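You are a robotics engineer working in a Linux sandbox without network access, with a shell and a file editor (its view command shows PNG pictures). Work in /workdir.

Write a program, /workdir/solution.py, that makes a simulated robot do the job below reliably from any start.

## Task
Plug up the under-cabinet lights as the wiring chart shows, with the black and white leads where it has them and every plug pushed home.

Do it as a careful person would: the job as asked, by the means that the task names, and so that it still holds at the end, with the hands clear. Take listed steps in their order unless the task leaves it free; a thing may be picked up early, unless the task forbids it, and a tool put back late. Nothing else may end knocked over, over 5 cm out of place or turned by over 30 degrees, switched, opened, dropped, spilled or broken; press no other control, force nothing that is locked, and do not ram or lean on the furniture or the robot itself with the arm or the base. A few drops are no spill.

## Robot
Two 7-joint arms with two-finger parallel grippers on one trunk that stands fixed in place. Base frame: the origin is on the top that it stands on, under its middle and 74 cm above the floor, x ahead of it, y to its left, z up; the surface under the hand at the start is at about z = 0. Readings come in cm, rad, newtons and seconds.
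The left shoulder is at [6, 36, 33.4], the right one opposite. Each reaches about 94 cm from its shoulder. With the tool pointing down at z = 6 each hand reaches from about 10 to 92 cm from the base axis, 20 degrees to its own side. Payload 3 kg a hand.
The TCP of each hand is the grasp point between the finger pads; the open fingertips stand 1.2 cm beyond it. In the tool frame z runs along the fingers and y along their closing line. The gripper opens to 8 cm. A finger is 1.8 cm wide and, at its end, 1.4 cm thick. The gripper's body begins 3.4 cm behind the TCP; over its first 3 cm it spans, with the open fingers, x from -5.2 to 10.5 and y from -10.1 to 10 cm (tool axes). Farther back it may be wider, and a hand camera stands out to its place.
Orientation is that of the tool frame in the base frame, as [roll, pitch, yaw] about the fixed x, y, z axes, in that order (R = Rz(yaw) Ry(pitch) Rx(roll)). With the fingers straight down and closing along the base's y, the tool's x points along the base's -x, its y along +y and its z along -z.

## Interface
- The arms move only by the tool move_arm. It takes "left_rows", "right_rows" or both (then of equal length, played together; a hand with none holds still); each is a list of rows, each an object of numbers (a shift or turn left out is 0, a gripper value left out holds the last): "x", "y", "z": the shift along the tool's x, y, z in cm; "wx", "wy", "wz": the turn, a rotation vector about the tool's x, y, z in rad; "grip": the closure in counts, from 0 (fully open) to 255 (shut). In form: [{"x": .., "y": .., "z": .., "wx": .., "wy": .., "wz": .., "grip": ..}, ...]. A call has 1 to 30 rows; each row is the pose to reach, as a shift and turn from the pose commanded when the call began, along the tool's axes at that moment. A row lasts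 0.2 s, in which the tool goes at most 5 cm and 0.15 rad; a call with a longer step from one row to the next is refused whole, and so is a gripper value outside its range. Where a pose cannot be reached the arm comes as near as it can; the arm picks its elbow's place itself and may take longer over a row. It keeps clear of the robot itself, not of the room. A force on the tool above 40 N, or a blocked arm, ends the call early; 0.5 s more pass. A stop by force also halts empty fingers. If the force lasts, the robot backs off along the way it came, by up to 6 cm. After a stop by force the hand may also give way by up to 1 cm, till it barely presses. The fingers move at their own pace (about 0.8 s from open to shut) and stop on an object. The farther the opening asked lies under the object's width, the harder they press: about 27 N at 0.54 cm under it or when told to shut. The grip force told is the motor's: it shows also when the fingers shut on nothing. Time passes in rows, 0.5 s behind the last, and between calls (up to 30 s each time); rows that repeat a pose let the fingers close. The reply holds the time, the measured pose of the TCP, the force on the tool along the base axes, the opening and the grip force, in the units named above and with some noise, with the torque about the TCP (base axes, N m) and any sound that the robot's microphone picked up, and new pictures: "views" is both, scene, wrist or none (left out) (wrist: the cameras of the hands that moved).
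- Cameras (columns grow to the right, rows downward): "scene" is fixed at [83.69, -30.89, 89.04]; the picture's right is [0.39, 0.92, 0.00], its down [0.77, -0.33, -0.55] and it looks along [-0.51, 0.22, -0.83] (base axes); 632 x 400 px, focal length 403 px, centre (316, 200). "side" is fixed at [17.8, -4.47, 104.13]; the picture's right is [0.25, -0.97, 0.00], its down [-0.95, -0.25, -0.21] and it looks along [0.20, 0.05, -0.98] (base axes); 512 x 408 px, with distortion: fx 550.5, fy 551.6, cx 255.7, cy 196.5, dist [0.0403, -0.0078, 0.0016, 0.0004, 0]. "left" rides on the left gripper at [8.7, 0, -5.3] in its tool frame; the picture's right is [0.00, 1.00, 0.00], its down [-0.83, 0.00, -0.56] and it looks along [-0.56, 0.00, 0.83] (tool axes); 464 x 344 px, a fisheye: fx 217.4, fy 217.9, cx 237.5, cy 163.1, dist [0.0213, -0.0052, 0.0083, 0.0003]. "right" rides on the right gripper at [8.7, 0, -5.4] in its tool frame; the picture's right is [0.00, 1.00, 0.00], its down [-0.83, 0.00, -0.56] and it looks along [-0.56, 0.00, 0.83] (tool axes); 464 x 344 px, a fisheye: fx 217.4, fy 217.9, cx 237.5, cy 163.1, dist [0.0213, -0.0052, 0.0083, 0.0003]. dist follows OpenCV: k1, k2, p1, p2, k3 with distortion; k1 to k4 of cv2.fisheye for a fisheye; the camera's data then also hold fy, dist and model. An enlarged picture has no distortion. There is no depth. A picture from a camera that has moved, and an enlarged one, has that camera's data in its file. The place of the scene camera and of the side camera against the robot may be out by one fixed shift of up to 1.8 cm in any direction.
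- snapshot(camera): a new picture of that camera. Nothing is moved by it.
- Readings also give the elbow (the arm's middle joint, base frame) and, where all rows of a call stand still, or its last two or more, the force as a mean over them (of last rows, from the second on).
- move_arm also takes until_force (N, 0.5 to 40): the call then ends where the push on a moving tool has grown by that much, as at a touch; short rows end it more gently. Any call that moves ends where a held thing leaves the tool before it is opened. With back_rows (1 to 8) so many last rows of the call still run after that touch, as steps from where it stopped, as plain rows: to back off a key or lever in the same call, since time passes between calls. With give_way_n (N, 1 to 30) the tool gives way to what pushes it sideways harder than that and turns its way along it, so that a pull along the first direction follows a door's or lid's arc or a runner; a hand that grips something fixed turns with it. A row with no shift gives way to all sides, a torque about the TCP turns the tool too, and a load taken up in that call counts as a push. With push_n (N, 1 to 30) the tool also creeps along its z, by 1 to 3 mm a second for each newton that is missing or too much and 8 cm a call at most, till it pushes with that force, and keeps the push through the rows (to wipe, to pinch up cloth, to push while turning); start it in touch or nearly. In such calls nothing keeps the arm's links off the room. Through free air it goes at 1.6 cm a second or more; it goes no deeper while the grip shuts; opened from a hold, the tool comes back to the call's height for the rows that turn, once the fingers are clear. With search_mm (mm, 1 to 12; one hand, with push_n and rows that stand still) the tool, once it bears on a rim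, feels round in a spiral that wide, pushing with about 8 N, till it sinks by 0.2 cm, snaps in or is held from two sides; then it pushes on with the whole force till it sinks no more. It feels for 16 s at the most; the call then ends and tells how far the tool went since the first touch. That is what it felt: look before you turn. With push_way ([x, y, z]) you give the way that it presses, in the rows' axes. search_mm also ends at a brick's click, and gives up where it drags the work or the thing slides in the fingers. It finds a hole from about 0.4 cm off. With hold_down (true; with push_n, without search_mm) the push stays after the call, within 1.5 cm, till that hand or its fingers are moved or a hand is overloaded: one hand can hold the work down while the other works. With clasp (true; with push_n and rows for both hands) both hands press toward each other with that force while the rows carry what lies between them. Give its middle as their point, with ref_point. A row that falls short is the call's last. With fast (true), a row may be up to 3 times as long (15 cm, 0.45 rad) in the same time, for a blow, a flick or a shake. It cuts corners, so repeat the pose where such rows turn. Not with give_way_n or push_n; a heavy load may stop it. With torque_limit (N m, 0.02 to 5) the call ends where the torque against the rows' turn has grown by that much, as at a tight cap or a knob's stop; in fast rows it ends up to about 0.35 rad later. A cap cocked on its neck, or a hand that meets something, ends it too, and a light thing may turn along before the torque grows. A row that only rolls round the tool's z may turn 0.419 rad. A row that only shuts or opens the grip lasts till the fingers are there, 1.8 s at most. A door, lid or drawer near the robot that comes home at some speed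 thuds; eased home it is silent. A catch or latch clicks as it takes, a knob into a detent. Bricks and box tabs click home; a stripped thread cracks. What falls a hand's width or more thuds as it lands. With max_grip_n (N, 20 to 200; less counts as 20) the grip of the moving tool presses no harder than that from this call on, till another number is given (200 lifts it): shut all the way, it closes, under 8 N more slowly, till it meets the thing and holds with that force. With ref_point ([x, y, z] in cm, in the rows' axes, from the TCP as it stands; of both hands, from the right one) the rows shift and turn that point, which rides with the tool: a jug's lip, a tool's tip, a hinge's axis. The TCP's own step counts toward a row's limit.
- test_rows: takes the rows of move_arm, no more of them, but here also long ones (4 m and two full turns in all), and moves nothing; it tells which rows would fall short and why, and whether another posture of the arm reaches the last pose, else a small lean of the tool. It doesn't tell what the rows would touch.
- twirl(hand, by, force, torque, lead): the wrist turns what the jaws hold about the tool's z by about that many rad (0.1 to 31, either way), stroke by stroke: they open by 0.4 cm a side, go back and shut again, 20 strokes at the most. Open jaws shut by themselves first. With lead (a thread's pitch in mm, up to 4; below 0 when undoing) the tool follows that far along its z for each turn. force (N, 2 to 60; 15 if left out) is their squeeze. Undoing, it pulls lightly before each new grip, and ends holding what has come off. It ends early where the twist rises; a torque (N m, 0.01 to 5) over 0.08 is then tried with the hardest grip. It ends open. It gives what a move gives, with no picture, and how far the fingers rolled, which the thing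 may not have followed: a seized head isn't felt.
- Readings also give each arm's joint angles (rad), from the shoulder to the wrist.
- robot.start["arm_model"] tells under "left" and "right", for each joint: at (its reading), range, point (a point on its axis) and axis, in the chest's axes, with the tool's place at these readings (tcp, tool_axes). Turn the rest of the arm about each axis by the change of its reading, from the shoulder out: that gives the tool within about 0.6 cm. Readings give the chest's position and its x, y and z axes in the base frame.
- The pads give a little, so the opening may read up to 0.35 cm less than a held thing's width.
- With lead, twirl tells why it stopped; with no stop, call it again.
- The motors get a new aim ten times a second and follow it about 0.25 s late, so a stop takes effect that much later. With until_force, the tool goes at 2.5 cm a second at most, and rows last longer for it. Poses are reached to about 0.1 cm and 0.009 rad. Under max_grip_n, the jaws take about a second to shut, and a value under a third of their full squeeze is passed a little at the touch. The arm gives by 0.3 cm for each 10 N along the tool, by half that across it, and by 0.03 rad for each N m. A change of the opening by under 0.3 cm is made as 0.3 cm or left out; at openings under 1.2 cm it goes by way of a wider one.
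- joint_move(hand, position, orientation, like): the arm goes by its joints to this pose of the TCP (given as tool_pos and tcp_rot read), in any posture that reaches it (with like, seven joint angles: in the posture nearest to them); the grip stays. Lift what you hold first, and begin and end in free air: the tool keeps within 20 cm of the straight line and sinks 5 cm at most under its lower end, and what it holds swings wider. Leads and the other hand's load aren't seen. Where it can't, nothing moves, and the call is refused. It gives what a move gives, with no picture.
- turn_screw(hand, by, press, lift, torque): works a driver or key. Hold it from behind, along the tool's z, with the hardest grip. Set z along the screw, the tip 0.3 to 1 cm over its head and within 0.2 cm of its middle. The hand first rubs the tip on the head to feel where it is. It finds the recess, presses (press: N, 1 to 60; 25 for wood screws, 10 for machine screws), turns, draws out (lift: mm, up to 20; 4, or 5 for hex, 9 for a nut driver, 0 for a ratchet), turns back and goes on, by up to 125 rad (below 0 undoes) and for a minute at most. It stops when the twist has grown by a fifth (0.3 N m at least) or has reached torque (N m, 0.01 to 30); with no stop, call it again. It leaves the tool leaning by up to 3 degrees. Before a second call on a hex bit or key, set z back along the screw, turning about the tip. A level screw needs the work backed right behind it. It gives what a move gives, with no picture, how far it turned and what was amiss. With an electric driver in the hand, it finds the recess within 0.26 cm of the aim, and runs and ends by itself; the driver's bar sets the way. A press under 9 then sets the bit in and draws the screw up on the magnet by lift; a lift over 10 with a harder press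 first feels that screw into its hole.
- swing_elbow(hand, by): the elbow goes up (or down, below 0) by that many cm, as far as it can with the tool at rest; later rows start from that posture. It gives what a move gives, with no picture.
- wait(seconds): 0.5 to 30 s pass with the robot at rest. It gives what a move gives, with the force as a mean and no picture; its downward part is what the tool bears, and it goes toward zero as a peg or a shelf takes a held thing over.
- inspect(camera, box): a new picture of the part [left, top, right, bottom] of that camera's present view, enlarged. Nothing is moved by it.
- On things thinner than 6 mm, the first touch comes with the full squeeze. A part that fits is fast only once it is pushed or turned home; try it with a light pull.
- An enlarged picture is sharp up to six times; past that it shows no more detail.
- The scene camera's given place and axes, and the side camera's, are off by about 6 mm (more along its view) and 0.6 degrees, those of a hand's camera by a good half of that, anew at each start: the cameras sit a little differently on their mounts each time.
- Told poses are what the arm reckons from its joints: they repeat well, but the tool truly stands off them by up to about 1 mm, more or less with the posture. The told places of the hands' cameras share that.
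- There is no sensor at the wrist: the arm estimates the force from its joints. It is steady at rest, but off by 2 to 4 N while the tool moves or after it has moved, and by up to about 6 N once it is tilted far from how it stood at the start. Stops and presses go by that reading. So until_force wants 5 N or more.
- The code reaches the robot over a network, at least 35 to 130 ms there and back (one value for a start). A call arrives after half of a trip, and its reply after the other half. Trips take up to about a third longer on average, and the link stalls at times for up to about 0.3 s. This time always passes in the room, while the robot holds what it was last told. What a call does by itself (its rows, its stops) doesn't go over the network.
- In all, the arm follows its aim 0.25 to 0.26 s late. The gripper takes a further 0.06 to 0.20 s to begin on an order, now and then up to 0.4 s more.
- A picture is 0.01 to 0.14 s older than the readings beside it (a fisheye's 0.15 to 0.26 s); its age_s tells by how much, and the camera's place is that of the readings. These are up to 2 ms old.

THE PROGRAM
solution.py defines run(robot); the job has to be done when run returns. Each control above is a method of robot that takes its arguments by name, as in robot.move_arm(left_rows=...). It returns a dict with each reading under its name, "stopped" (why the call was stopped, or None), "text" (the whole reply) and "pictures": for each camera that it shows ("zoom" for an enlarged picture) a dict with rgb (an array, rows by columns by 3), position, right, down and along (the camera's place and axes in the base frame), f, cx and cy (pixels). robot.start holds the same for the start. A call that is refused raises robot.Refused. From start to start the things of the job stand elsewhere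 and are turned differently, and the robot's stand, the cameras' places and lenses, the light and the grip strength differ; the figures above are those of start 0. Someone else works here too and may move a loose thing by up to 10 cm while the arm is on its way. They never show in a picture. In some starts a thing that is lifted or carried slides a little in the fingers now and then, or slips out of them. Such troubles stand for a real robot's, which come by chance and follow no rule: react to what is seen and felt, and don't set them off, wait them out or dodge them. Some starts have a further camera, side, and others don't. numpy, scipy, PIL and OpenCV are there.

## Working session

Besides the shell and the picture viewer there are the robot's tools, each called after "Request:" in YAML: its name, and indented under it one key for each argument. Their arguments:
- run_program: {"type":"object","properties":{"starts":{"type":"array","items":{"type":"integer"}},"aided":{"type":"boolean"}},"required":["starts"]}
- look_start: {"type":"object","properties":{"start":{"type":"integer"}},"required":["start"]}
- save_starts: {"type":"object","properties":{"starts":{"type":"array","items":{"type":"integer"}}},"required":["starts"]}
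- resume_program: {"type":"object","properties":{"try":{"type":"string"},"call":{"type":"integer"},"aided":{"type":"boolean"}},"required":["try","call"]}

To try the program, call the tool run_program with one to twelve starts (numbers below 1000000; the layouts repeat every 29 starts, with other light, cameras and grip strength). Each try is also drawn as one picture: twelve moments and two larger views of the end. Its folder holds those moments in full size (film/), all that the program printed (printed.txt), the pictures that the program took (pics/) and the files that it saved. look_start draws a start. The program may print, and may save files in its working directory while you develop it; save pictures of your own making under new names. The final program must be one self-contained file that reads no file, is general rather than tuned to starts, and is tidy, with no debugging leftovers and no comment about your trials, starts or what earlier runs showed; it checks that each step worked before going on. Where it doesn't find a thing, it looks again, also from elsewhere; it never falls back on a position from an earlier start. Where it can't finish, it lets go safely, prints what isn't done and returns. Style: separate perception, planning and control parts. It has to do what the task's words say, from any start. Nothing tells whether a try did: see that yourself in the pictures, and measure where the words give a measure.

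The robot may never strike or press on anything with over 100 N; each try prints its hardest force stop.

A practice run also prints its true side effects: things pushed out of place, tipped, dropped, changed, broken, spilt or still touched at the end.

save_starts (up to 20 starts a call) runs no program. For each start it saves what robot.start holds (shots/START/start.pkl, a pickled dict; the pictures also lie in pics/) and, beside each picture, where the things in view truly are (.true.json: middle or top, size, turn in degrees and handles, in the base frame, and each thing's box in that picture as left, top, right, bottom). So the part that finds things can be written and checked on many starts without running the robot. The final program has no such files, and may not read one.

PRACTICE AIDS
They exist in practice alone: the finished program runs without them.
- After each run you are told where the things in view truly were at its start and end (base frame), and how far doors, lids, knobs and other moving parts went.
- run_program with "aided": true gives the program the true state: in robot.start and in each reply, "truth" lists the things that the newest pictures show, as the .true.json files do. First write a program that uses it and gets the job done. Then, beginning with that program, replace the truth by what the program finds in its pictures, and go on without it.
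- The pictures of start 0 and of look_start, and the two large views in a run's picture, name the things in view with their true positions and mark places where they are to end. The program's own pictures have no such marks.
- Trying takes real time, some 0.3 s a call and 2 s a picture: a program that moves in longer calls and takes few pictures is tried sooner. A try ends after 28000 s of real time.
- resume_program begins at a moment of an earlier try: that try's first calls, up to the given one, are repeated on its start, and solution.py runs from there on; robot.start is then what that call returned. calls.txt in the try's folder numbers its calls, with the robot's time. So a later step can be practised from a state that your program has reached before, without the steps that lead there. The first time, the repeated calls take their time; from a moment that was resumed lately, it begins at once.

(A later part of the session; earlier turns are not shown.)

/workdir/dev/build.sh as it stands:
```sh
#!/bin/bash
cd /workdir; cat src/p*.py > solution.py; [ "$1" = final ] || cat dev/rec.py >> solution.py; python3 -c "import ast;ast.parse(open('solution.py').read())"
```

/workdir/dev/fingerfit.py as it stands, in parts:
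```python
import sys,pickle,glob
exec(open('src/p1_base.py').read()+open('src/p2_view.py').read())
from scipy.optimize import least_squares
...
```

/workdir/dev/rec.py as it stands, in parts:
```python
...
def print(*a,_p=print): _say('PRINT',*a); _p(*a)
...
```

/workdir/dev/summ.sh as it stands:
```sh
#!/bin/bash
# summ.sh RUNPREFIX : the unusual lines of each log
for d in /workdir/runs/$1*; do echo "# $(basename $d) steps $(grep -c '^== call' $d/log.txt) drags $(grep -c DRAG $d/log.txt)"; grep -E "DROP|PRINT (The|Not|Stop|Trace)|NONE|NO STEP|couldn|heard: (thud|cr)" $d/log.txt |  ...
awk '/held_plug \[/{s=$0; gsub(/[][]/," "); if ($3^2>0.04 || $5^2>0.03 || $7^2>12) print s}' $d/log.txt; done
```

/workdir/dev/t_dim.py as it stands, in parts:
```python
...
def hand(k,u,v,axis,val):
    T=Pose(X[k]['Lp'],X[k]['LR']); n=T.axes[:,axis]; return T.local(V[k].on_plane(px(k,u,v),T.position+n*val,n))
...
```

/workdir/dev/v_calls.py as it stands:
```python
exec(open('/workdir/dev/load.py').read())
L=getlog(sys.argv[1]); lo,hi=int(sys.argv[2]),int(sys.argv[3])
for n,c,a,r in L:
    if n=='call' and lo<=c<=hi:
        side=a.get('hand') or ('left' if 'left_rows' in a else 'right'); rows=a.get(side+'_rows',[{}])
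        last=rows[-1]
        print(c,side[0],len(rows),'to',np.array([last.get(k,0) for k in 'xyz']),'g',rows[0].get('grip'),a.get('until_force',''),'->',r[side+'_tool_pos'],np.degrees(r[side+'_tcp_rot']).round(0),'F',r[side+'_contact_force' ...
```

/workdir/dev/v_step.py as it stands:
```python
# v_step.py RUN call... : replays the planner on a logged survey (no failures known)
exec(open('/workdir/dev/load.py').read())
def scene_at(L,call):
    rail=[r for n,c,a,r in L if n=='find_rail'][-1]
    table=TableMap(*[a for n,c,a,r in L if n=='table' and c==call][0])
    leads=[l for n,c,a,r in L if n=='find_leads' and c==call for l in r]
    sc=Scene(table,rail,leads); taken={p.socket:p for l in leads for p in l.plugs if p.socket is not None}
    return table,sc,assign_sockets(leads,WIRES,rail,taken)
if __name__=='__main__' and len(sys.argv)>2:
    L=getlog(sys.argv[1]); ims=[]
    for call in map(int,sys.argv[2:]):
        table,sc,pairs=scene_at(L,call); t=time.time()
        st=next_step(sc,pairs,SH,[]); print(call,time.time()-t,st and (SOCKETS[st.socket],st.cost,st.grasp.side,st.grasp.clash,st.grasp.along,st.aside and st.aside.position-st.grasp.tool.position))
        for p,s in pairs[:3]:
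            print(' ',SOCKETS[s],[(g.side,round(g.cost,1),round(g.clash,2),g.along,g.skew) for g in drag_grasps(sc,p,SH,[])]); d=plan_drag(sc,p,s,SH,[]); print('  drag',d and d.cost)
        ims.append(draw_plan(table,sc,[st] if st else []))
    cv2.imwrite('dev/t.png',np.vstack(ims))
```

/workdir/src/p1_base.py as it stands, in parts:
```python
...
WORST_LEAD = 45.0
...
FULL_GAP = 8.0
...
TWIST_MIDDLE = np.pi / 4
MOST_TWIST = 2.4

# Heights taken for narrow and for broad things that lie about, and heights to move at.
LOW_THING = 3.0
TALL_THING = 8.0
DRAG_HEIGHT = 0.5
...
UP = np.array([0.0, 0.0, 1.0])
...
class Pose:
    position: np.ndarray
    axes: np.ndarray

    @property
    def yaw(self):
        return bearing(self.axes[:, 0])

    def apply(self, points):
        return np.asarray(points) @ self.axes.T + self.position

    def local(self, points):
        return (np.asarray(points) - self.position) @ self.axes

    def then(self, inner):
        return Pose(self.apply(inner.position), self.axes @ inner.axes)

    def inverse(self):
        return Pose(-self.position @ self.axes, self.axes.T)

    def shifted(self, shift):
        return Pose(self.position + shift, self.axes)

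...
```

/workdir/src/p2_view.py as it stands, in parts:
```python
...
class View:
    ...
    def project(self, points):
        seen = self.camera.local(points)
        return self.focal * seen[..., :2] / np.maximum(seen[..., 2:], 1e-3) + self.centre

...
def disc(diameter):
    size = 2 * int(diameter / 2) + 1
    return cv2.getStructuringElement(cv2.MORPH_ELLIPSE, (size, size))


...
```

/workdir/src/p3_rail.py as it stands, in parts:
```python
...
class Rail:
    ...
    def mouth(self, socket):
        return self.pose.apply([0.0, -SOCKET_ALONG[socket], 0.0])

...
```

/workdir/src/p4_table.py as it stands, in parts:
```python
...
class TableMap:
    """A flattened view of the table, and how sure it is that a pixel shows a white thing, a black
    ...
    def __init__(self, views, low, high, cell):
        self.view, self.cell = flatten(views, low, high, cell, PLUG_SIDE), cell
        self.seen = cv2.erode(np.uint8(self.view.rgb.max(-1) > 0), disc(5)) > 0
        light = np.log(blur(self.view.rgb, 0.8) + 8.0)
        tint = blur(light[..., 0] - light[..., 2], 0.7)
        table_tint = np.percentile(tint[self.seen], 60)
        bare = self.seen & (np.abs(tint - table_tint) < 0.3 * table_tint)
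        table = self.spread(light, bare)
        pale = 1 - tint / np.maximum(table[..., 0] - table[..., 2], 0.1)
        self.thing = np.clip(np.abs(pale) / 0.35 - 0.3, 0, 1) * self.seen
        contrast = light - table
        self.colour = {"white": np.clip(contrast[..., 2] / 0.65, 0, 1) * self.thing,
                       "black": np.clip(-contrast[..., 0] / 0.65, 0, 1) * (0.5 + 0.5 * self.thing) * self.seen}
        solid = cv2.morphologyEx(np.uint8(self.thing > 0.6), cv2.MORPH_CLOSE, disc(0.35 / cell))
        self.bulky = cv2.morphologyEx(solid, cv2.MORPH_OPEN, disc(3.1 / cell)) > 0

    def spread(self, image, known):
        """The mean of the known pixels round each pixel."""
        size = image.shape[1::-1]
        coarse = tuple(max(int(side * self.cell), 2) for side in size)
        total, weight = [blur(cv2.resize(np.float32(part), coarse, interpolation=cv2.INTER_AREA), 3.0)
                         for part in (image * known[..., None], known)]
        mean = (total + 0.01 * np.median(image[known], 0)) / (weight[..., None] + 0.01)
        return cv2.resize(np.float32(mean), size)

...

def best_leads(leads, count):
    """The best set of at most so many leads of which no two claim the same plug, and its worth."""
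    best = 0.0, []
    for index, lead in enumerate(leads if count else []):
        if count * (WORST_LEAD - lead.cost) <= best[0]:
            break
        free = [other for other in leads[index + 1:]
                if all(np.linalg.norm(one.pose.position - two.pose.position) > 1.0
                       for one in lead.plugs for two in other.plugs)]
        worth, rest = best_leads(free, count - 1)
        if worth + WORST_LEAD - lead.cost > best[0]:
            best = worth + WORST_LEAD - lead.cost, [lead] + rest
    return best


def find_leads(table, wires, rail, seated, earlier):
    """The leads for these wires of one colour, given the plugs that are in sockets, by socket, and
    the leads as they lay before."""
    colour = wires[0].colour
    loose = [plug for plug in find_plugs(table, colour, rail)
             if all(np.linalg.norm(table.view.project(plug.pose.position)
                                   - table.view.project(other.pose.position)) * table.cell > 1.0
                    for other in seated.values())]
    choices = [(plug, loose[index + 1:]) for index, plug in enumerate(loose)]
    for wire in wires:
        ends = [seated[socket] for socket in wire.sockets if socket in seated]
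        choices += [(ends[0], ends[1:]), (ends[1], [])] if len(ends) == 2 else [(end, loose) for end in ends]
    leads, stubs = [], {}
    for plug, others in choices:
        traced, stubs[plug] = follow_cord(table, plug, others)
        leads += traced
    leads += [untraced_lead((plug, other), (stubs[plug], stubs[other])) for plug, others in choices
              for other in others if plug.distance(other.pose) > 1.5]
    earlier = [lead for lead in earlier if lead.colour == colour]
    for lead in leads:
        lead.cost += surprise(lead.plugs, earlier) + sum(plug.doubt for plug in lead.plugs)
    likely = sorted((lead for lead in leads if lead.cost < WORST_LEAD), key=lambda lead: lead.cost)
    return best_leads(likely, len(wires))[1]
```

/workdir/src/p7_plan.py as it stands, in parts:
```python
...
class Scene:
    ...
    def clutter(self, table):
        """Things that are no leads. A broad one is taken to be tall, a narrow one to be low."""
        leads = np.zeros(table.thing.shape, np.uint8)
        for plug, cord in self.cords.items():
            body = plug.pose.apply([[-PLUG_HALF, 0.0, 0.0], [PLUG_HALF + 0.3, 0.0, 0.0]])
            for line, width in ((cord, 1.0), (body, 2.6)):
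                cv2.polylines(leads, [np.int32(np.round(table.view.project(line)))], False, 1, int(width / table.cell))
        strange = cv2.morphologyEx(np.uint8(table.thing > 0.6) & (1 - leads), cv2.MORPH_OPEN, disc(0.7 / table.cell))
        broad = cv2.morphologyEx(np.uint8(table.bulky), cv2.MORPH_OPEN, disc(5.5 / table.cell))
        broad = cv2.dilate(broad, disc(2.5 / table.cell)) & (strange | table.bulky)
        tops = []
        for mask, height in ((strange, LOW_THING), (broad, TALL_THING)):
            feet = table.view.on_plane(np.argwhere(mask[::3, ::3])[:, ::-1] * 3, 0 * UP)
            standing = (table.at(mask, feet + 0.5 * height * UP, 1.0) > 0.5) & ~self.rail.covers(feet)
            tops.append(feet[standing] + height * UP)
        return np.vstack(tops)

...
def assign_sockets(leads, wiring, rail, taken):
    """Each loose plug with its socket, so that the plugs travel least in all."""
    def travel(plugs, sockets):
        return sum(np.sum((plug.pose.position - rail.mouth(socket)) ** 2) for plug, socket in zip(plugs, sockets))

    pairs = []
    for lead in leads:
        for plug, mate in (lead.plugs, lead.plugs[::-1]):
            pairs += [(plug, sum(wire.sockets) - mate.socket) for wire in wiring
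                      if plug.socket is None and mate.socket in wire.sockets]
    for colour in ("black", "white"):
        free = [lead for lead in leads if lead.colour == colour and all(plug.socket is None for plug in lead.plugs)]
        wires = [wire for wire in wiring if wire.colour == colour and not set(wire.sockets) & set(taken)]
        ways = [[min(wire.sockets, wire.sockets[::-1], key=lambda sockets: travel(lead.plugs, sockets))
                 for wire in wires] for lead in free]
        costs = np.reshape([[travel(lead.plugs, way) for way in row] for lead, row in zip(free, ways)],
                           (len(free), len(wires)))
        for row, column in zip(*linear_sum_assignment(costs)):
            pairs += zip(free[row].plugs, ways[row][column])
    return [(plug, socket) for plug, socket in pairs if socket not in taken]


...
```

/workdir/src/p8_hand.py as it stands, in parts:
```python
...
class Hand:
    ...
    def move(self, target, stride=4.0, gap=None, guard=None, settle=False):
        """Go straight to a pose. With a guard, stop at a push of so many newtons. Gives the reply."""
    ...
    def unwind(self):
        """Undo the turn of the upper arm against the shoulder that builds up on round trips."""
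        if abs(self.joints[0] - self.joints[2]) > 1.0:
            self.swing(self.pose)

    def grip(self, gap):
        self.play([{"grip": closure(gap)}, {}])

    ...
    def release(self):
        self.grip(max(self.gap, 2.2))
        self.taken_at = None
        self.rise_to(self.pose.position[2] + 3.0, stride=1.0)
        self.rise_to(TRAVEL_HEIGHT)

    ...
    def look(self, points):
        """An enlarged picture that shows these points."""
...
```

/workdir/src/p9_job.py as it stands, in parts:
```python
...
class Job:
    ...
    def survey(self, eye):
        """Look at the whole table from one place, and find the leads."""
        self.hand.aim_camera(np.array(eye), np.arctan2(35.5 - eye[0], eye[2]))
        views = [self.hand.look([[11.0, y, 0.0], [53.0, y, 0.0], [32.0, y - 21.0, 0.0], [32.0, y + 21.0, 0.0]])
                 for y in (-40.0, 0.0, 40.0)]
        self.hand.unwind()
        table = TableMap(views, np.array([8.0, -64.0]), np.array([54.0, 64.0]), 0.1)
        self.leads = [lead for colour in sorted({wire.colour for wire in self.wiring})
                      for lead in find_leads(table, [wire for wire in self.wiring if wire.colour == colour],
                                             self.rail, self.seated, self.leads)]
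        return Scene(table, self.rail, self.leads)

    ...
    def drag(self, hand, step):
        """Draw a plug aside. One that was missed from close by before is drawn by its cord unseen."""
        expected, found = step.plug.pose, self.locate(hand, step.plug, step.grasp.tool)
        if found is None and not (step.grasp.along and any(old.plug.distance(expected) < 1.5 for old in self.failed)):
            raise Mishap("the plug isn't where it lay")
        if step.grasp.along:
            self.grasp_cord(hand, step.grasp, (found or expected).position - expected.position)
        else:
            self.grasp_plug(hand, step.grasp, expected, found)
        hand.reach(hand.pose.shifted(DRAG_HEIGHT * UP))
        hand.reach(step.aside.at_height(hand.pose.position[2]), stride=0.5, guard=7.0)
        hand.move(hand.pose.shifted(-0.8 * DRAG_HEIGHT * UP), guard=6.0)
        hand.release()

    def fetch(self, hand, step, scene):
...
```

View /workdir/dev/t.png

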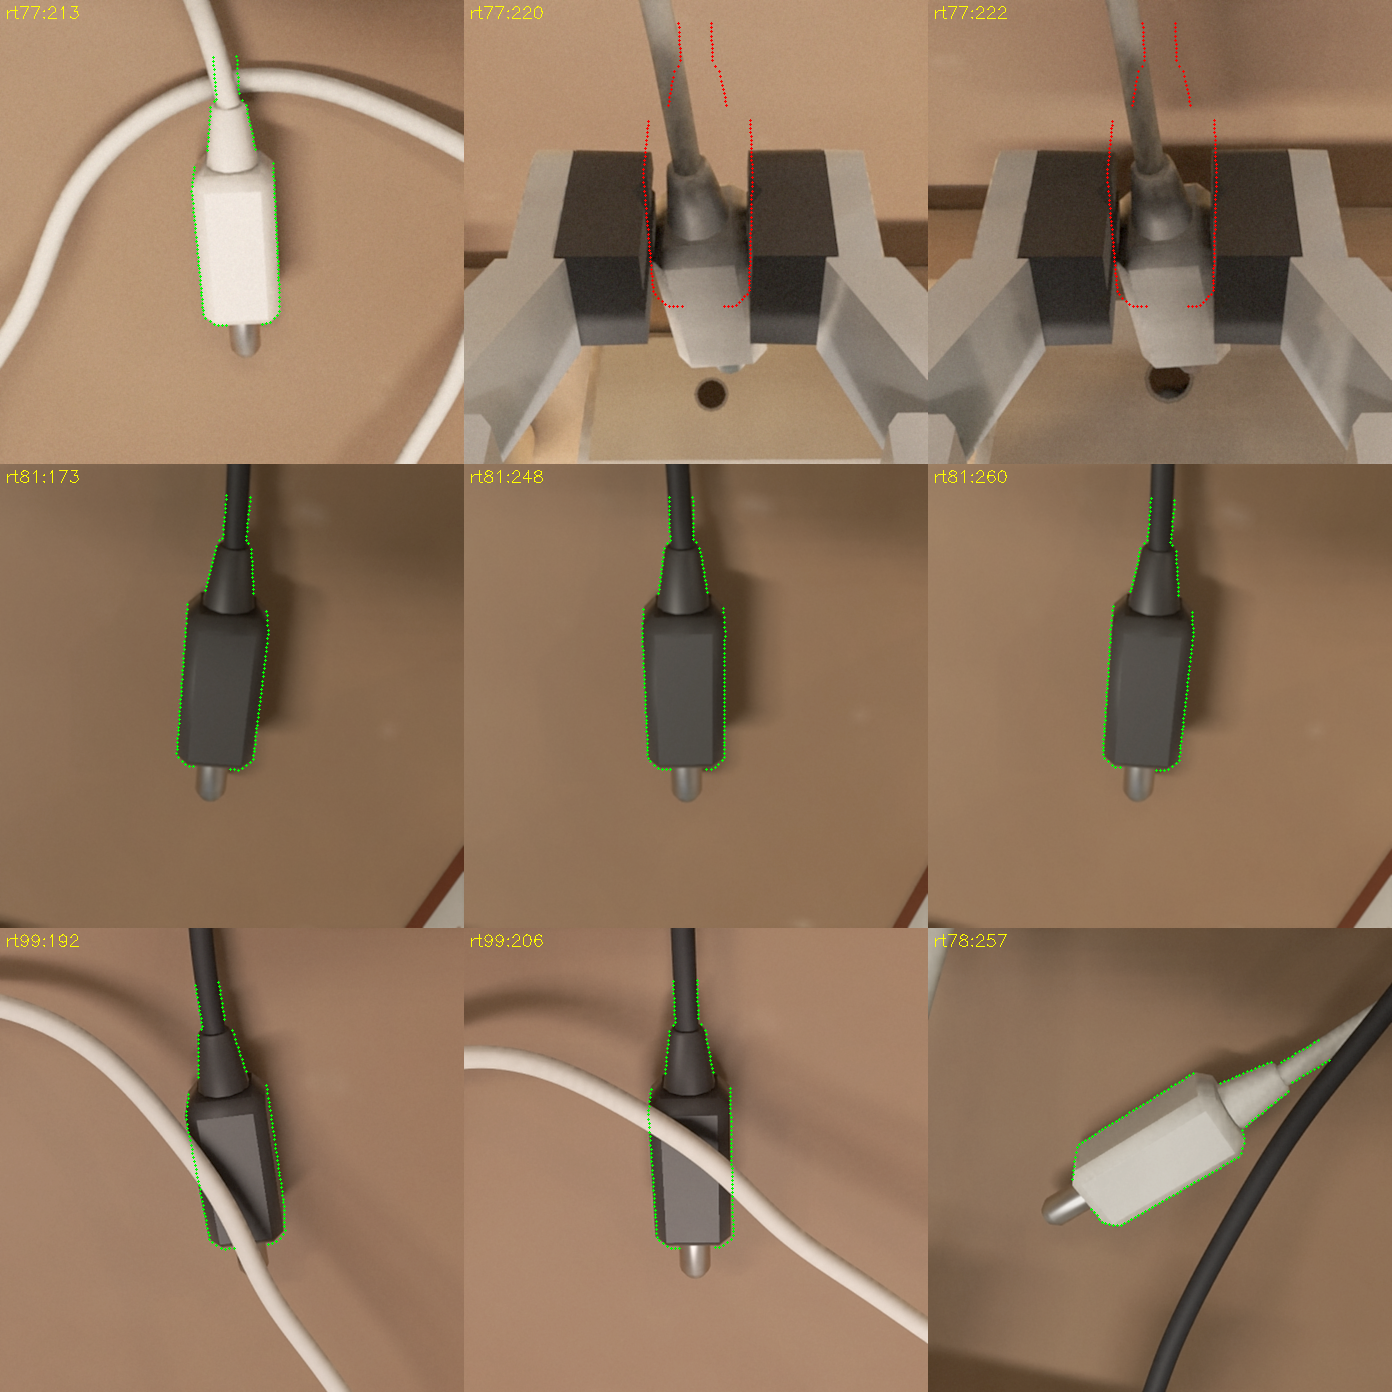

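```bash
cd /workdir; grep -n "stopped:" runs/020_start81/log.txt | grep -v "sank\|as much as was asked" | cut -c1-220; grep -n "^== call" runs/020_start81/log.txt | tail -7;  python3 dev/v_calls.py 020_start81 300 330 | cut -c1-170; python3 dev/v_step.py 020_start78 254 271 | cut -c1-200
```

```text
125:  call 299 left stopped: the force on the tool passed its limit at 40 N (the readings are from  heard: None [29.77, 34.28, 1.39] F [1.0, 0.5, -0.4] gap 0.22
97:== call 224 step PUCK 1 white left [38.1 23.8] yaw 15 clash 0.0 pitch 0.0 cost 0.2
108:== call 246 step SUPPLY OUT black left [40.1 56.1] yaw 20 clash 0.0 pitch 0.0 cost 0.9 DRAG 2.0 0.0 [-4.81 -1.35]
115:== call 258 step SUPPLY OUT black left [40.1 56.2] yaw 20 clash 0.0 pitch 0.0 cost 1.04 DRAG 4.0 0.0 [-4.77 -1.51]
119:== call 274 step SUPPLY OUT black left [35.5 54.6] yaw 35 clash 0.0 pitch 0.0 cost 0.85 DRAG 2.0 0.0 [-4.1  -2.87]
123:== call 290 step SPLITTER IN black left [37.7 30.3] yaw -5 clash 0.0 pitch 0.0 cost 1.07 DRAG 3.0 0.0 [-3.49  3.58]
128:== call 306 step SPLITTER IN black left [36.1 31.5] yaw -30 clash 0.0 pitch 0.0 cost -0.33
137:== call 326 step SUPPLY OUT black left [33. 54.] yaw 60 clash 0.0 pitch 0.0 cost 1.12
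300 l 2 to [0 0 0] g 185  -> [29.76, 34.28, 1.39] [180.  12.  -6.] F [1.1, 0.2, -0.7] gap 2.22 t 620.1 J   
301 l 4 to [-0.64  0.01 -2.93] g None  -> [29.77, 34.29, 4.39] [180.  15.  -6.] F [1.5, 0.6, -1.4] gap 2.22 t 621.5 J   
302 l 2 to [-1.67  0.04 -6.4 ] g None  -> [29.84, 34.23, 10.96] [180.  17.  -6.] F [0.1, 0.6, -2.0] gap 2.22 t 623.2 J   
303 l 30 to [ -4.87  33.6  -42.45] g 0  -> [34.11, 0.31, 53.25] [-180.  -28. -180.] F [0.7, -1.1, -0.7] gap 7.97 t 630.5 J   
307 l 17 to [-21.73  31.32  36.18] g 182  -> [36.09, 31.5, 11.0] [-180.   -0.  150.] F [0.0, -0.7, 1.6] gap 2.27 t 638.4 J   
309 l 4 to [ 0.19 -0.41  2.  ] g 194  -> [35.73, 31.2, 9.0] [180.   0. 147.] F [0.6, 0.7, 0.7] gap 1.87 t 640.3 J   
310 l 19 to [0.07 0.02 7.55] g None 6.0 -> [35.73, 31.3, 1.44] [-180.   -0.  147.] F [0.6, -1.2, 1.7] gap 1.87 t 644.7 J   
311 l 2 to [0 0 0] g 255  -> [35.73, 31.3, 1.44] [-180.   -0.  147.] F [0.8, -1.2, 1.8] gap 1.21 t 645.9 J   
312 l 12 to [ 0.03 -0.   -5.56] g None 8.0 -> [35.74, 31.36, 7.02] [180.  -0. 147.] F [-0.8, -0.9, -2.2] gap 1.21 t 648.8 J   
313 l 23 to [-7.1  -6.77 -0.12] g None 8.0 -> [37.94, 21.75, 7.08] [180.  -0. 179.] F [-1.0, 1.3, -1.8] gap 1.21 t 654.0 J   
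315 l 17 to [-6.17  0.04  2.74] g None 8.0 -> [44.05, 21.75, 4.31] [ 180.    1. -180.] F [-1.5, -0.3, -0.3] gap 1.21 t 658.1 J   
317 l 6 to [-1.21 -0.04  0.03] g None 6.0 -> [45.29, 21.69, 4.28] [180.   1. 180.] F [-2.1, -0.5, 0.5] gap 1.21 t 660.0 J   
318 l 8 to [-1.07  0.03  0.  ] g None 6.0 -> [46.16, 21.74, 4.3] [180.   1. 180.] F [-4.8, -1.0, -0.8] gap 1.21 t 662.2 J   
319 l 2 to [0 0 0] g None  -> [46.91, 21.73, 4.27] [180.  -1. 180.] F [-1.9, 0.0, 0.8] gap 1.21 t 665.4 J  stopped in row 2 (left hand): it sank an snap
320 l 2 to [0 0 0] g 185  -> [46.91, 21.73, 4.26] [180.  -1. 180.] F [-1.7, -0.2, 0.3] gap 2.21 t 666.6 J   
321 l 3 to [ 0.03  0.01 -3.  ] g None  -> [46.88, 21.76, 7.23] [180.  -1. 180.] F [-0.8, -1.1, -0.3] gap 2.21 t 667.7 J   
322 l 1 to [ 0.03  0.02 -3.77] g None  -> [46.94, 21.73, 11.06] [180.  -1. 180.] F [0.5, 0.7, -1.7] gap 2.21 t 668.7 J   
323 l 16 to [ 13.05 -21.39 -42.03] g 0  -> [34.07, 0.17, 53.11] [-180.  -28.  180.] F [1.3, -0.3, -1.2] gap 8.0 t 672.4 J   
327 l 21 to [-18.87  53.85  37.63] g 182  -> [33.07, 53.99, 10.96] [-180.   -0. -120.] F [-0.1, -1.8, -0.3] gap 2.3 t 680.8 J   
329 l 4 to [0.51 0.16 1.96] g 182  -> [32.66, 53.63, 9.03] [ 180.    0. -123.] F [-0.1, -1.0, 1.3] gap 2.3 t 682.9 J   
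330 l 19 to [ 0.03 -0.07  7.58] g None 6.0 -> [32.68, 53.66, 1.43] [-180.   -0. -124.] F [-0.4, -2.1, 0.6] gap 2.3 t 687.3 J   
254 0.5029277801513672 ('PUCK 1', np.float64(2.182440412563001), 'right', np.float64(0.0), np.float64(11.0), array([-6.18, -9.1 ,  0.  ]))
  PUCK 1 [('left', np.float64(0.9), np.float64(0.0), np.float64(11.0), 0.0), ('left', np.float64(1.0), np.float64(0.0), np.float64(13.0), 0.0), ('right', np.float64(1.1), np.float64(0.0), np.float64(1
  drag 2.182440412563001
271 0.00173187255859375 ('PUCK 1', np.float64(-0.052380076757673866), 'right', np.float64(0.0), 0.0, None)
  PUCK 1 [('left', np.float64(0.0), np.float64(0.0), 0.0, 0.0), ('right', np.float64(0.1), np.float64(0.0), 0.0, 0.0), ('right', np.float64(0.2), np.float64(0.0), np.float64(2.0), 0.0), ('left', np.fl
  drag 1.0520332215305266
```

View /workdir/dev/t.png

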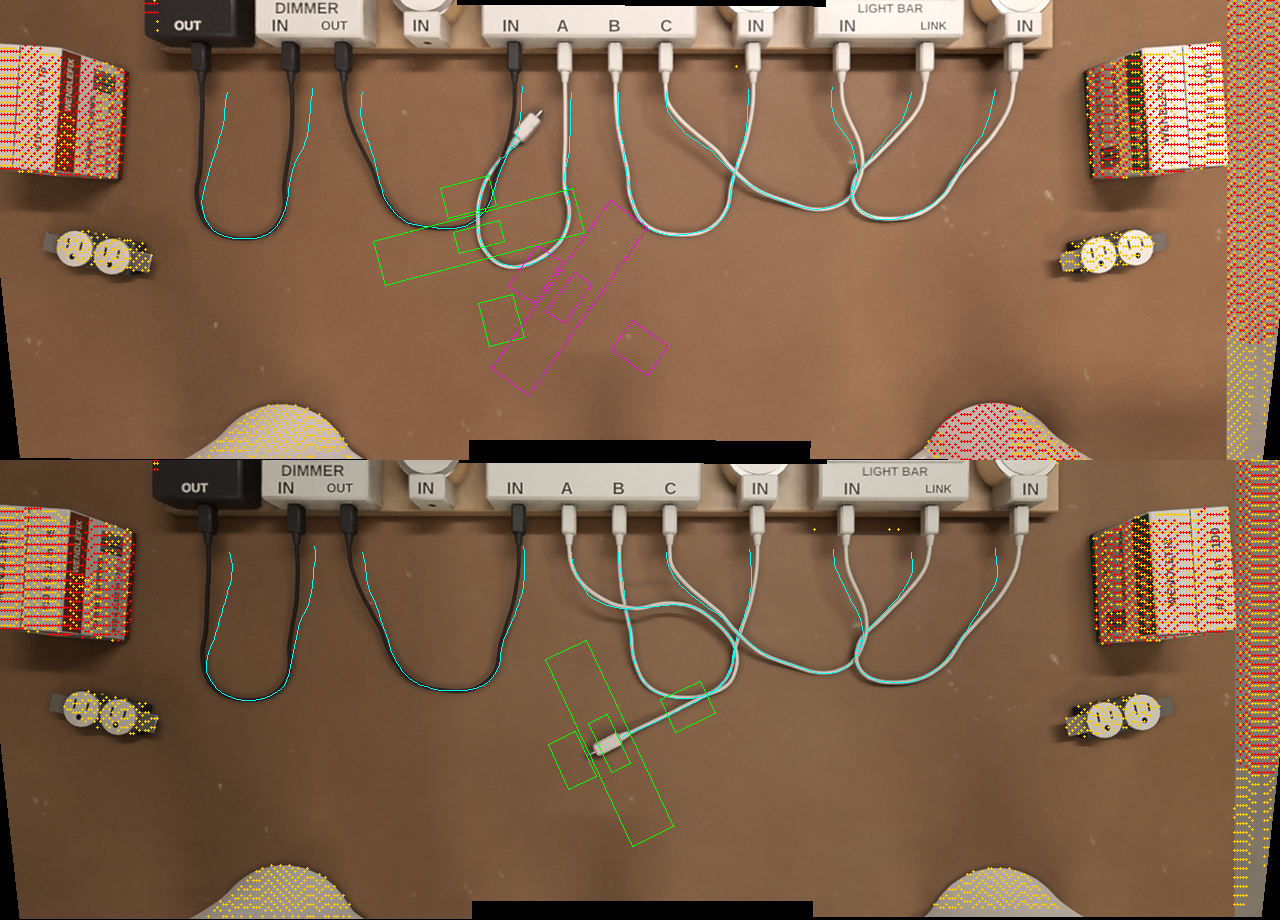

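```bash
cd /workdir; cat > solution.py <<'E'
import cv2, numpy as np
def run(robot):
    ims=[]
    def pic():
        z=robot.inspect(camera='right',box=[150,110,330,290])['pictures']['zoom']['rgb']
        ims.append(cv2.resize(z[...,::-1],(420,420)))
    pic()
    for rows in ([{'grip':185},{}],[{'z':-1.0},{'z':-2.0},{'z':-3.0}],[{'z':-3.3},{'z':-6.6}],[{'grip':0},{},{},{},{}],[{'z':-3.3},{'z':-6.6}]):
        r=robot.move_arm(right_rows=rows); print(r['right_tool_pos'],r['right_finger_gap'],r['right_contact_force'],r.get('heard')); pic()
    cv2.imwrite('o.png',np.vstack([np.hstack(ims[:3]),np.hstack(ims[3:])]))
E
```

```text
(no output)
```

Request:
resume_program:
  try: "runs/020_start78"
  call: 264

```text
start 78: the program ran to its end; ended at 546 s after 11 calls; force stops 0; side effects: none; picture: runs/021_start78/film.png
truly, at the start (base frame, cm): black lead middle [29.7, 29.6, 0.3]; black plug middle [37.3, 37.8, 0.7], turned -54.0 degrees; black plug middle [41.4, 32.1, 0.7], turned -54.0 degrees; black lead middle [22.5, 20.2, 0.3]; black plug middle [33.3, 24.5, 0.7], turned -85.0 degrees; black plug middle [33.8, 17.5, 0.7], turned -84.0 degrees; white lead middle [29.4, 13.2, 0.4]; white plug middle [40.7, 10.8, 0.7], turned -121.0 degrees; white plug middle [37.4, 4.7, 0.7], turned -121.0 degrees; white lead middle [28.5, -6.7, 0.3]; white plug middle [39.5, -3.2, 0.7], turned -90.0 degrees; white plug middle [39.5, -10.2, 0.7], turned -90.0 degrees; white lead middle [24.7, -22.4, 0.3]; white plug middle [31.1, -12.6, 0.7], turned -52.0 degrees; white plug middle [35.4, -18.1, 0.7], turned -52.0 degrees; white lead middle [29.1, -26.4, 0.3]
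truly, at the end (base frame, cm): black lead middle [36.3, 38.6, 1.7]; black plug middle [47.1, 41.5, 3.5], turned -90.0 degrees; black plug middle [47.1, 33.0, 3.5], turned -90.0 degrees; black lead middle [36.6, 19.6, 1.6]; black plug middle [47.1, 28.0, 3.5], turned -90.0 degrees; black plug middle [47.1, 11.7, 3.5], turned -90.0 degrees; white lead middle [32.6, 3.3, 1.2]; white plug middle [30.8, 14.2, 0.7], turned -26.0 degrees; white plug middle [47.1, 6.9, 3.5], turned -90.0 degrees; white lead middle [36.4, -4.4, 1.5]; white plug middle [47.1, 2.1, 3.5], turned -90.0 degrees; white plug middle [47.1, -11.0, 3.5], turned -89.0 degrees; white lead middle [37.7, -14.1, 1.9]; white plug middle [47.1, -2.7, 3.5], turned -90.0 degrees; white plug middle [47.1, -19.5, 3.5], turned -90.0 degrees; white lead middle [37.3, -28.1, 1.8]
[24.11, 7.13, 1.45] 2.24 [1.4, 0.2, -0.6] None
[24.1, 7.11, 4.45] 2.24 [2.5, 0.2, -0.5] None
[24.14, 7.03, 11.01] 2.24 [0.6, 0.6, -1.0] None
[24.15, 7.04, 11.0] 8.0 [0.4, 0.5, -0.8] None
[24.12, 7.12, 17.64] 8.0 [2.7, -0.8, -0.6] None
```

View /workdir/runs/021_start78/o.png

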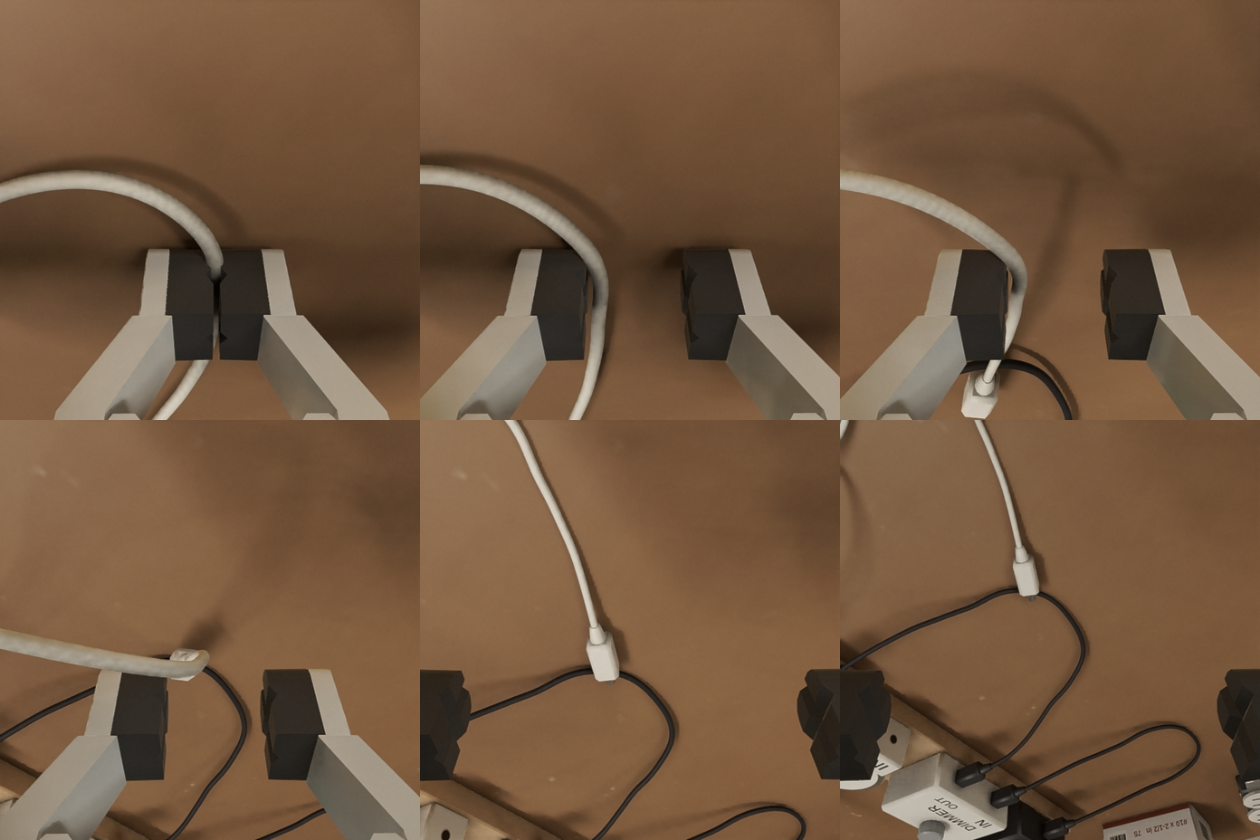

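```bash
cd /workdir; dev/build.sh
```

```text
(no output)
```

```bash
cd /workdir; cat > dev/sub.py <<'E'
def sub(f,a,b):
    f='/workdir/src/'+f; s=open(f).read(); assert s.count(a)==1,(f,a,s.count(a)); open(f,'w').write(s.replace(a,b))
E
python3 - <<'E'
exec(open('dev/sub.py').read())
sub('p1_base.py','''MOST_TWIST = 2.4
''','''MOST_TWIST = 2.4
BASE_RADIUS = 8.5
''')
sub('p4_table.py','''        self.seen = cv2.erode(np.uint8(self.view.rgb.max(-1) > 0), disc(5)) > 0
''','''        self.seen = cv2.erode(np.uint8(self.view.rgb.max(-1) > 0), disc(7), borderValue=0) > 0
''')
sub('p4_table.py','''    def spread(self, image, known):
''','''    def add_bulk(self, middle, radius):
        rows, columns = np.indices(self.bulky.shape)
        column, row = self.view.project(middle)
        self.bulky |= np.hypot(columns - column, rows - row) < radius / self.cell

    def spread(self, image, known):
''')
sub('p4_table.py','''    @property
    def colour(self):
        return self.plugs[0].colour
''','''    @property
    def colour(self):
        return self.plugs[0].colour

    @property
    def loose(self):
        return all(plug.socket is None for plug in self.plugs)
''')
sub('p4_table.py','''def best_leads(leads, count):
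    """The best set of at most so many leads of which no two claim the same plug, and its worth."""
    best = 0.0, []
    for index, lead in enumerate(leads if count else []):
        if count * (WORST_LEAD - lead.cost) <= best[0]:
            break
''','''def best_leads(leads, count, loose):
    """The best set of at most so many leads, and at most so many loose ones, of which no two claim
    the same plug; and its worth."""
    best, leads = (0.0, []), [lead for lead in leads if count and (loose or not lead.loose)]
    for index, lead in enumerate(leads):
        if count * (WORST_LEAD - lead.cost) <= best[0]:
            break
''')
sub('p4_table.py','best_leads(free, count - 1)','best_leads(free, count - 1, loose - lead.loose)')
sub('p4_table.py','''    return best_leads(likely, len(wires))[1]''','''    return best_leads(likely, len(wires), sum(seated.keys().isdisjoint(wire.sockets) for wire in wires))[1]''')
sub('p7_plan.py','''if lead.colour == colour and all(plug.socket is None for plug in lead.plugs)]''','''if lead.colour == colour and lead.loose]''')
sub('p7_plan.py','''        """Things that are no leads. A broad one is taken to be tall, a narrow one to be low."""
''','''        """Things that are no leads. A broad one is taken to be tall; a narrow one, and what the map
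        doesn't show, to be low."""
''')
sub('p7_plan.py','''((strange, LOW_THING), (broad, TALL_THING))''','''((strange | ~table.seen, LOW_THING), (broad, TALL_THING))''')
sub('p9_job.py','''        views = [self.hand.look([[11.0, y, 0.0], [53.0, y, 0.0], [32.0, y - 21.0, 0.0], [32.0, y + 21.0, 0.0]])
                 for y in (-40.0, 0.0, 40.0)]
        self.hand.unwind()
        table = TableMap(views, np.array([8.0, -64.0]), np.array([54.0, 64.0]), 0.1)
''','''        middle = (self.rail.mouth(0)[1] + self.rail.mouth(-1)[1]) / 2
        views = [self.hand.look([[11.0, y, 0.0], [53.0, y, 0.0], [32.0, y - 22.0, 0.0], [32.0, y + 22.0, 0.0]])
                 for y in middle + np.array([-42.0, 0.0, 42.0])]
        self.hand.unwind()
        table = TableMap(views, np.array([8.0, middle - 64.0]), np.array([54.0, middle + 64.0]), 0.1)
        for shoulder in self.shoulders.values():
            table.add_bulk(shoulder * [1, 1, 0], BASE_RADIUS)
''')
sub('p9_job.py','''        hand.move(hand.pose.shifted(-0.8 * DRAG_HEIGHT * UP), guard=6.0)
        hand.release()
''','''        hand.move(hand.pose.shifted(-0.6 * DRAG_HEIGHT * UP), stride=0.1, guard=5.0)
        hand.release()
        hand.grip(FULL_GAP)  # sheds a cord that has curled round a finger
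''')
E
sed -i "s/    table=TableMap(\*\[a for n,c,a,r in L if n=='table' and c==call\]\[0\])/&\n    for s in SH.values(): table.add_bulk(s*[1,1,0],BASE_RADIUS)/" dev/v_step.py; cat dev/t_surv.py; dev/build.sh
```

```text
# replays all surveys of runs; compares the chosen plug with the close look that followed, and leads with the logged ones
exec(open('/workdir/dev/load.py').read())
for run in sys.argv[1:]:
    L=getlog(run); out=[]; E=[]
    for i,(n,c,a,r) in enumerate(L):
        if n=='table': table=TableMap(*a)
        if n=='find_rail': rail=r
        if n=='find_resting_plug' and a[1].socket is None:
            f=find_resting_plug(*a); ps=find_plugs(table,a[1].colour,rail); ref=f or a[1].pose
            p=min(ps,key=lambda p:p.distance(ref)); e=ref.step_to(p.pose); e0=ref.step_to(a[1].pose)
            E.append((e[0],e[1],e[5],e0[0],e0[1],e0[5],p.doubt,a[1].doubt,len(ps)))
            if f is None or abs(e[5])>.1: print(run,c,f is not None,np.array(E[-1]))
    print(run,np.mean(E,0),np.std(E,0))
```

Request:
run_program:
  starts: [102,110,86]

```text
start 102: the program ran to its end; ended at 688 s after 325 calls; force stops 0; side effects: none; picture: runs/022_start102/film.png
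truly, at the start (base frame, cm): black lead middle [17.4, 11.1, 0.3]; black plug middle [28.8, 11.7, 0.7], turned -106.0 degrees; black plug middle [27.1, 4.3, 0.7], turned -106.0 degrees; black lead middle [29.6, 3.3, 0.3]; black plug middle [38.9, 10.1, 0.7], turned -71.0 degrees; black plug middle [41.2, 3.5, 0.7], turned -71.0 degrees; white lead middle [24.5, -8.1, 0.3]; white plug middle [36.6, -8.9, 0.7], turned -111.0 degrees; white plug middle [33.1, -15.4, 0.7], turned -108.0 degrees; white lead middle [31.6, -16.8, 0.3]; white plug middle [43.1, -18.8, 0.7], turned -118.0 degrees; white plug middle [39.8, -25.0, 0.7], turned -118.0 degrees; white lead middle [26.9, -39.8, 0.3]; white plug middle [37.7, -37.4, 0.7], turned -88.0 degrees; white plug middle [38.0, -44.4, 0.7], turned -88.0 degrees; white lead middle [17.3, -52.2, 0.3]
truly, at the end (base frame, cm): black lead middle [36.2, 17.5, 1.7]; black plug middle [47.1, 21.5, 3.5], turned -90.0 degrees; black plug middle [47.1, 13.0, 3.5], turned -90.0 degrees; black lead middle [36.6, -0.3, 1.8]; black plug middle [47.1, 8.0, 3.5], turned -90.0 degrees; black plug middle [47.1, -8.3, 3.5], turned -90.0 degrees; white lead middle [36.4, -6.4, 1.7]; white plug middle [47.1, 0.0, 3.5], turned -90.0 degrees; white plug middle [47.1, -13.1, 3.5], turned -90.0 degrees; white lead middle [36.5, -23.7, 1.6]; white plug middle [47.1, -17.9, 3.5], turned -90.0 degrees; white plug middle [47.1, -31.0, 3.5], turned -90.0 degrees; white lead middle [36.7, -30.5, 1.8]; white plug middle [47.1, -22.7, 3.5], turned -88.0 degrees; white plug middle [47.1, -39.5, 3.5], turned -90.0 degrees; white lead middle [36.4, -51.2, 1.8]
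Every plug is home.

start 110: the program ran to its end; ended at 700 s after 335 calls; force stops 0; side effects: none; picture: runs/022_start110/film.png
truly, at the start (base frame, cm): black lead middle [28.3, 53.3, 0.3]; black plug middle [39.7, 55.9, 0.7], turned -95.0 degrees; black plug middle [39.1, 48.9, 0.7], turned -95.0 degrees; black lead middle [26.2, 33.3, 0.3]; black plug middle [37.2, 37.2, 0.7], turned -88.0 degrees; black plug middle [37.4, 30.2, 0.7], turned -88.0 degrees; white lead middle [28.1, 18.0, 0.3]; white plug middle [38.2, 23.6, 0.7], turned -78.0 degrees; white plug middle [39.6, 16.8, 0.7], turned -78.0 degrees; white lead middle [32.9, 6.5, 0.3]; white plug middle [43.9, 10.3, 0.7], turned -88.0 degrees; white plug middle [44.1, 3.3, 0.7], turned -88.0 degrees; white lead middle [29.2, -8.7, 0.3]; white plug middle [39.9, -4.0, 0.7], turned -84.0 degrees; white plug middle [40.6, -11.0, 0.7], turned -84.0 degrees; white lead middle [22.4, -18.0, 0.3]
truly, at the end (base frame, cm): black lead middle [36.2, 47.5, 1.7]; black plug middle [47.1, 51.5, 3.5], turned -90.0 degrees; black plug middle [47.1, 43.0, 3.5], turned -90.0 degrees; black lead middle [36.6, 29.9, 1.8]; black plug middle [47.1, 38.0, 3.5], turned -90.0 degrees; black plug middle [47.1, 21.7, 3.5], turned -90.0 degrees; white lead middle [36.4, 23.3, 1.7]; white plug middle [47.1, 30.0, 3.5], turned -90.0 degrees; white plug middle [47.1, 16.9, 3.5], turned -90.0 degrees; white lead middle [36.4, 5.7, 1.7]; white plug middle [47.1, 12.1, 3.5], turned -90.0 degrees; white plug middle [47.1, -1.0, 3.5], turned -90.0 degrees; white lead middle [36.7, -1.2, 1.7]; white plug middle [47.1, 7.3, 3.5], turned -90.0 degrees; white plug middle [47.1, -9.5, 3.5], turned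 -91.0 degrees; white lead middle [36.2, -21.5, 1.7]
Every plug is home.

start 86: the program ran to its end; ended at 665 s after 328 calls; force stops 0; side effects: none; picture: runs/022_start86/film.png
truly, at the start (base frame, cm): black lead middle [24.4, 41.1, 0.3]; black plug middle [35.8, 43.2, 0.7], turned -97.0 degrees; black plug middle [35.0, 36.2, 0.7], turned -97.0 degrees; black lead middle [18.4, 12.7, 0.3]; black plug middle [29.4, 16.4, 0.7], turned -89.0 degrees; black plug middle [29.5, 9.4, 0.7], turned -89.0 degrees; white lead middle [32.4, 7.4, 0.3]; white plug middle [43.0, 12.1, 0.7], turned -83.0 degrees; white plug middle [43.8, 5.2, 0.7], turned -83.0 degrees; white lead middle [28.2, -6.0, 0.3]; white plug middle [39.5, -3.1, 0.7], turned -93.0 degrees; white plug middle [39.1, -10.1, 0.7], turned -93.0 degrees; white lead middle [25.6, -22.3, 0.3]; white plug middle [34.9, -15.2, 0.7], turned -70.0 degrees; white plug middle [37.2, -21.8, 0.7], turned -70.0 degrees; white lead middle [29.1, -32.1, 0.3]
truly, at the end (base frame, cm): black lead middle [36.2, 37.2, 1.7]; black plug middle [47.1, 41.5, 3.5], turned -90.0 degrees; black plug middle [47.1, 33.0, 3.5], turned -90.0 degrees; black lead middle [36.6, 19.8, 1.7]; black plug middle [47.1, 28.0, 3.5], turned -90.0 degrees; black plug middle [47.1, 11.7, 3.5], turned -90.0 degrees; white lead middle [36.4, 13.4, 1.6]; white plug middle [47.0, 20.0, 3.5], turned -89.0 degrees; white plug middle [47.1, 6.9, 3.5], turned -90.0 degrees; white lead middle [36.4, -4.6, 1.7]; white plug middle [47.1, 2.1, 3.5], turned -90.0 degrees; white plug middle [47.1, -11.0, 3.5], turned -91.0 degrees; white lead middle [36.7, -11.2, 1.8]; white plug middle [47.1, -2.7, 3.5], turned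 -90.0 degrees; white plug middle [47.1, -19.5, 3.5], turned -90.0 degrees; white lead middle [36.2, -32.0, 1.7]
Every plug is home.
```

```bash
cd /workdir; cp solution.py dev/sol_022.py; dev/summ.sh 022; grep -h DRAG runs/022*/log.txt; grep -h "^== call" runs/022_start102/log.txt | tail -3; python3 dev/v_step.py 022_start102 $(grep -h "^== call" runs/022_start102/log.txt | awk '{print $3}' | sed -n '1p;12p') | cut -c1-100; cp dev/t.png dev/t1.png;  python3 dev/v_step.py 022_start110 $(grep -h "^== call" runs/022_start110/log.txt | awk '{print $3}' | sed -n '1p') | cut -c1-100; python3 -c "
import cv2,numpy as np
cv2.imwrite('dev/t.png',np.vstack([cv2.imread('dev/t1.png'),cv2.imread('dev/t.png')]))"
```

```text
# 022_start102 steps 13 drags 1
# 022_start110 steps 14 drags 2
# 022_start86 steps 14 drags 2
155 held_plug NONE
== call 260 step LIGHT BAR LINK white right [ 26.   -45.26] yaw 75 clash 0.0 pitch -0.12 cost 1.77 DRAG 7.0 0.0 [-1.23 -7.91]
== call 233 step SUPPLY OUT black left [39.8  55.81] yaw 20 clash 0.0 pitch 0.0 cost 1.03 DRAG 3.0 0.0 [-2.67 -4.23]
== call 271 step SPLITTER IN black left [37.4  30.11] yaw -5 clash 0.0 pitch 0.12 cost 1.24 DRAG 3.0 0.0 [-1.92  4.62]
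== call 249 step SPLITTER IN black left [31.2  12.75] yaw -75 clash 0.0 pitch 0.0 cost 1.16 DRAG 5.0 0.0 [-1.38  4.81]
== call 266 step SPLITTER IN black left [32.8  18.35] yaw -55 clash 0.0 pitch 0.0 cost 0.91 DRAG 2.0 0.0 [0.37 4.99]
== call 239 step DIMMER OUT black left [39.4   9.94] yaw 35 clash 0.0 pitch 0.0 cost -0.48
== call 260 step LIGHT BAR LINK white right [ 26.   -45.26] yaw 75 clash 0.0 pitch -0.12 cost 1.77 DRAG 7.0 0.0 [-1.23 -7.91]
== call 278 step LIGHT BAR LINK white right [ 30.8  -54.76] yaw 30 clash 0.0 pitch 0.0 cost -0.32
31 0.025300025939941406 ('PUCK 2', np.float64(0.20741878577940084), 'right', np.float64(0.0), 0.0, N
  SUPPLY OUT [('left', np.float64(0.0), np.float64(0.0), 0.0, 0.0), ('left', np.float64(0.2), np.flo
  drag 0.7153000382006788
  DIMMER IN [('left', np.float64(0.2), np.float64(0.0), 0.0, 0.0), ('right', np.float64(0.2), np.flo
  drag 0.8715307061954692
  DIMMER OUT [('left', np.float64(0.1), np.float64(0.0), 0.0, 0.0), ('right', np.float64(0.2), np.fl
  drag 0.807840140382428
260 0.591789722442627 ('LIGHT BAR LINK', np.float64(1.7694625193614617), 'right', np.float64(0.0), n
  LIGHT BAR LINK [('right', np.float64(0.8), np.float64(0.0), np.float64(7.0), 0.0), ('right', np.fl
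  drag 1.7694625193614617
26 0.028531551361083984 ('SPLITTER B', np.float64(0.13941251357921658), 'left', np.float64(0.0), 0.0
  DIMMER OUT [('left', np.float64(-0.0), np.float64(0.0), 0.0, 0.0), ('left', np.float64(0.4), np.fl
  drag 0.693621595222002
  SPLITTER IN [('left', np.float64(-0.0), np.float64(0.0), 0.0, 0.0), ('left', np.float64(0.1), np.f
  drag 0.7028377433644323
  DIMMER IN [('left', np.float64(0.0), np.float64(0.0), 0.0, 0.0), ('left', np.float64(0.2), np.floa
  drag 0.7332525804500976
```

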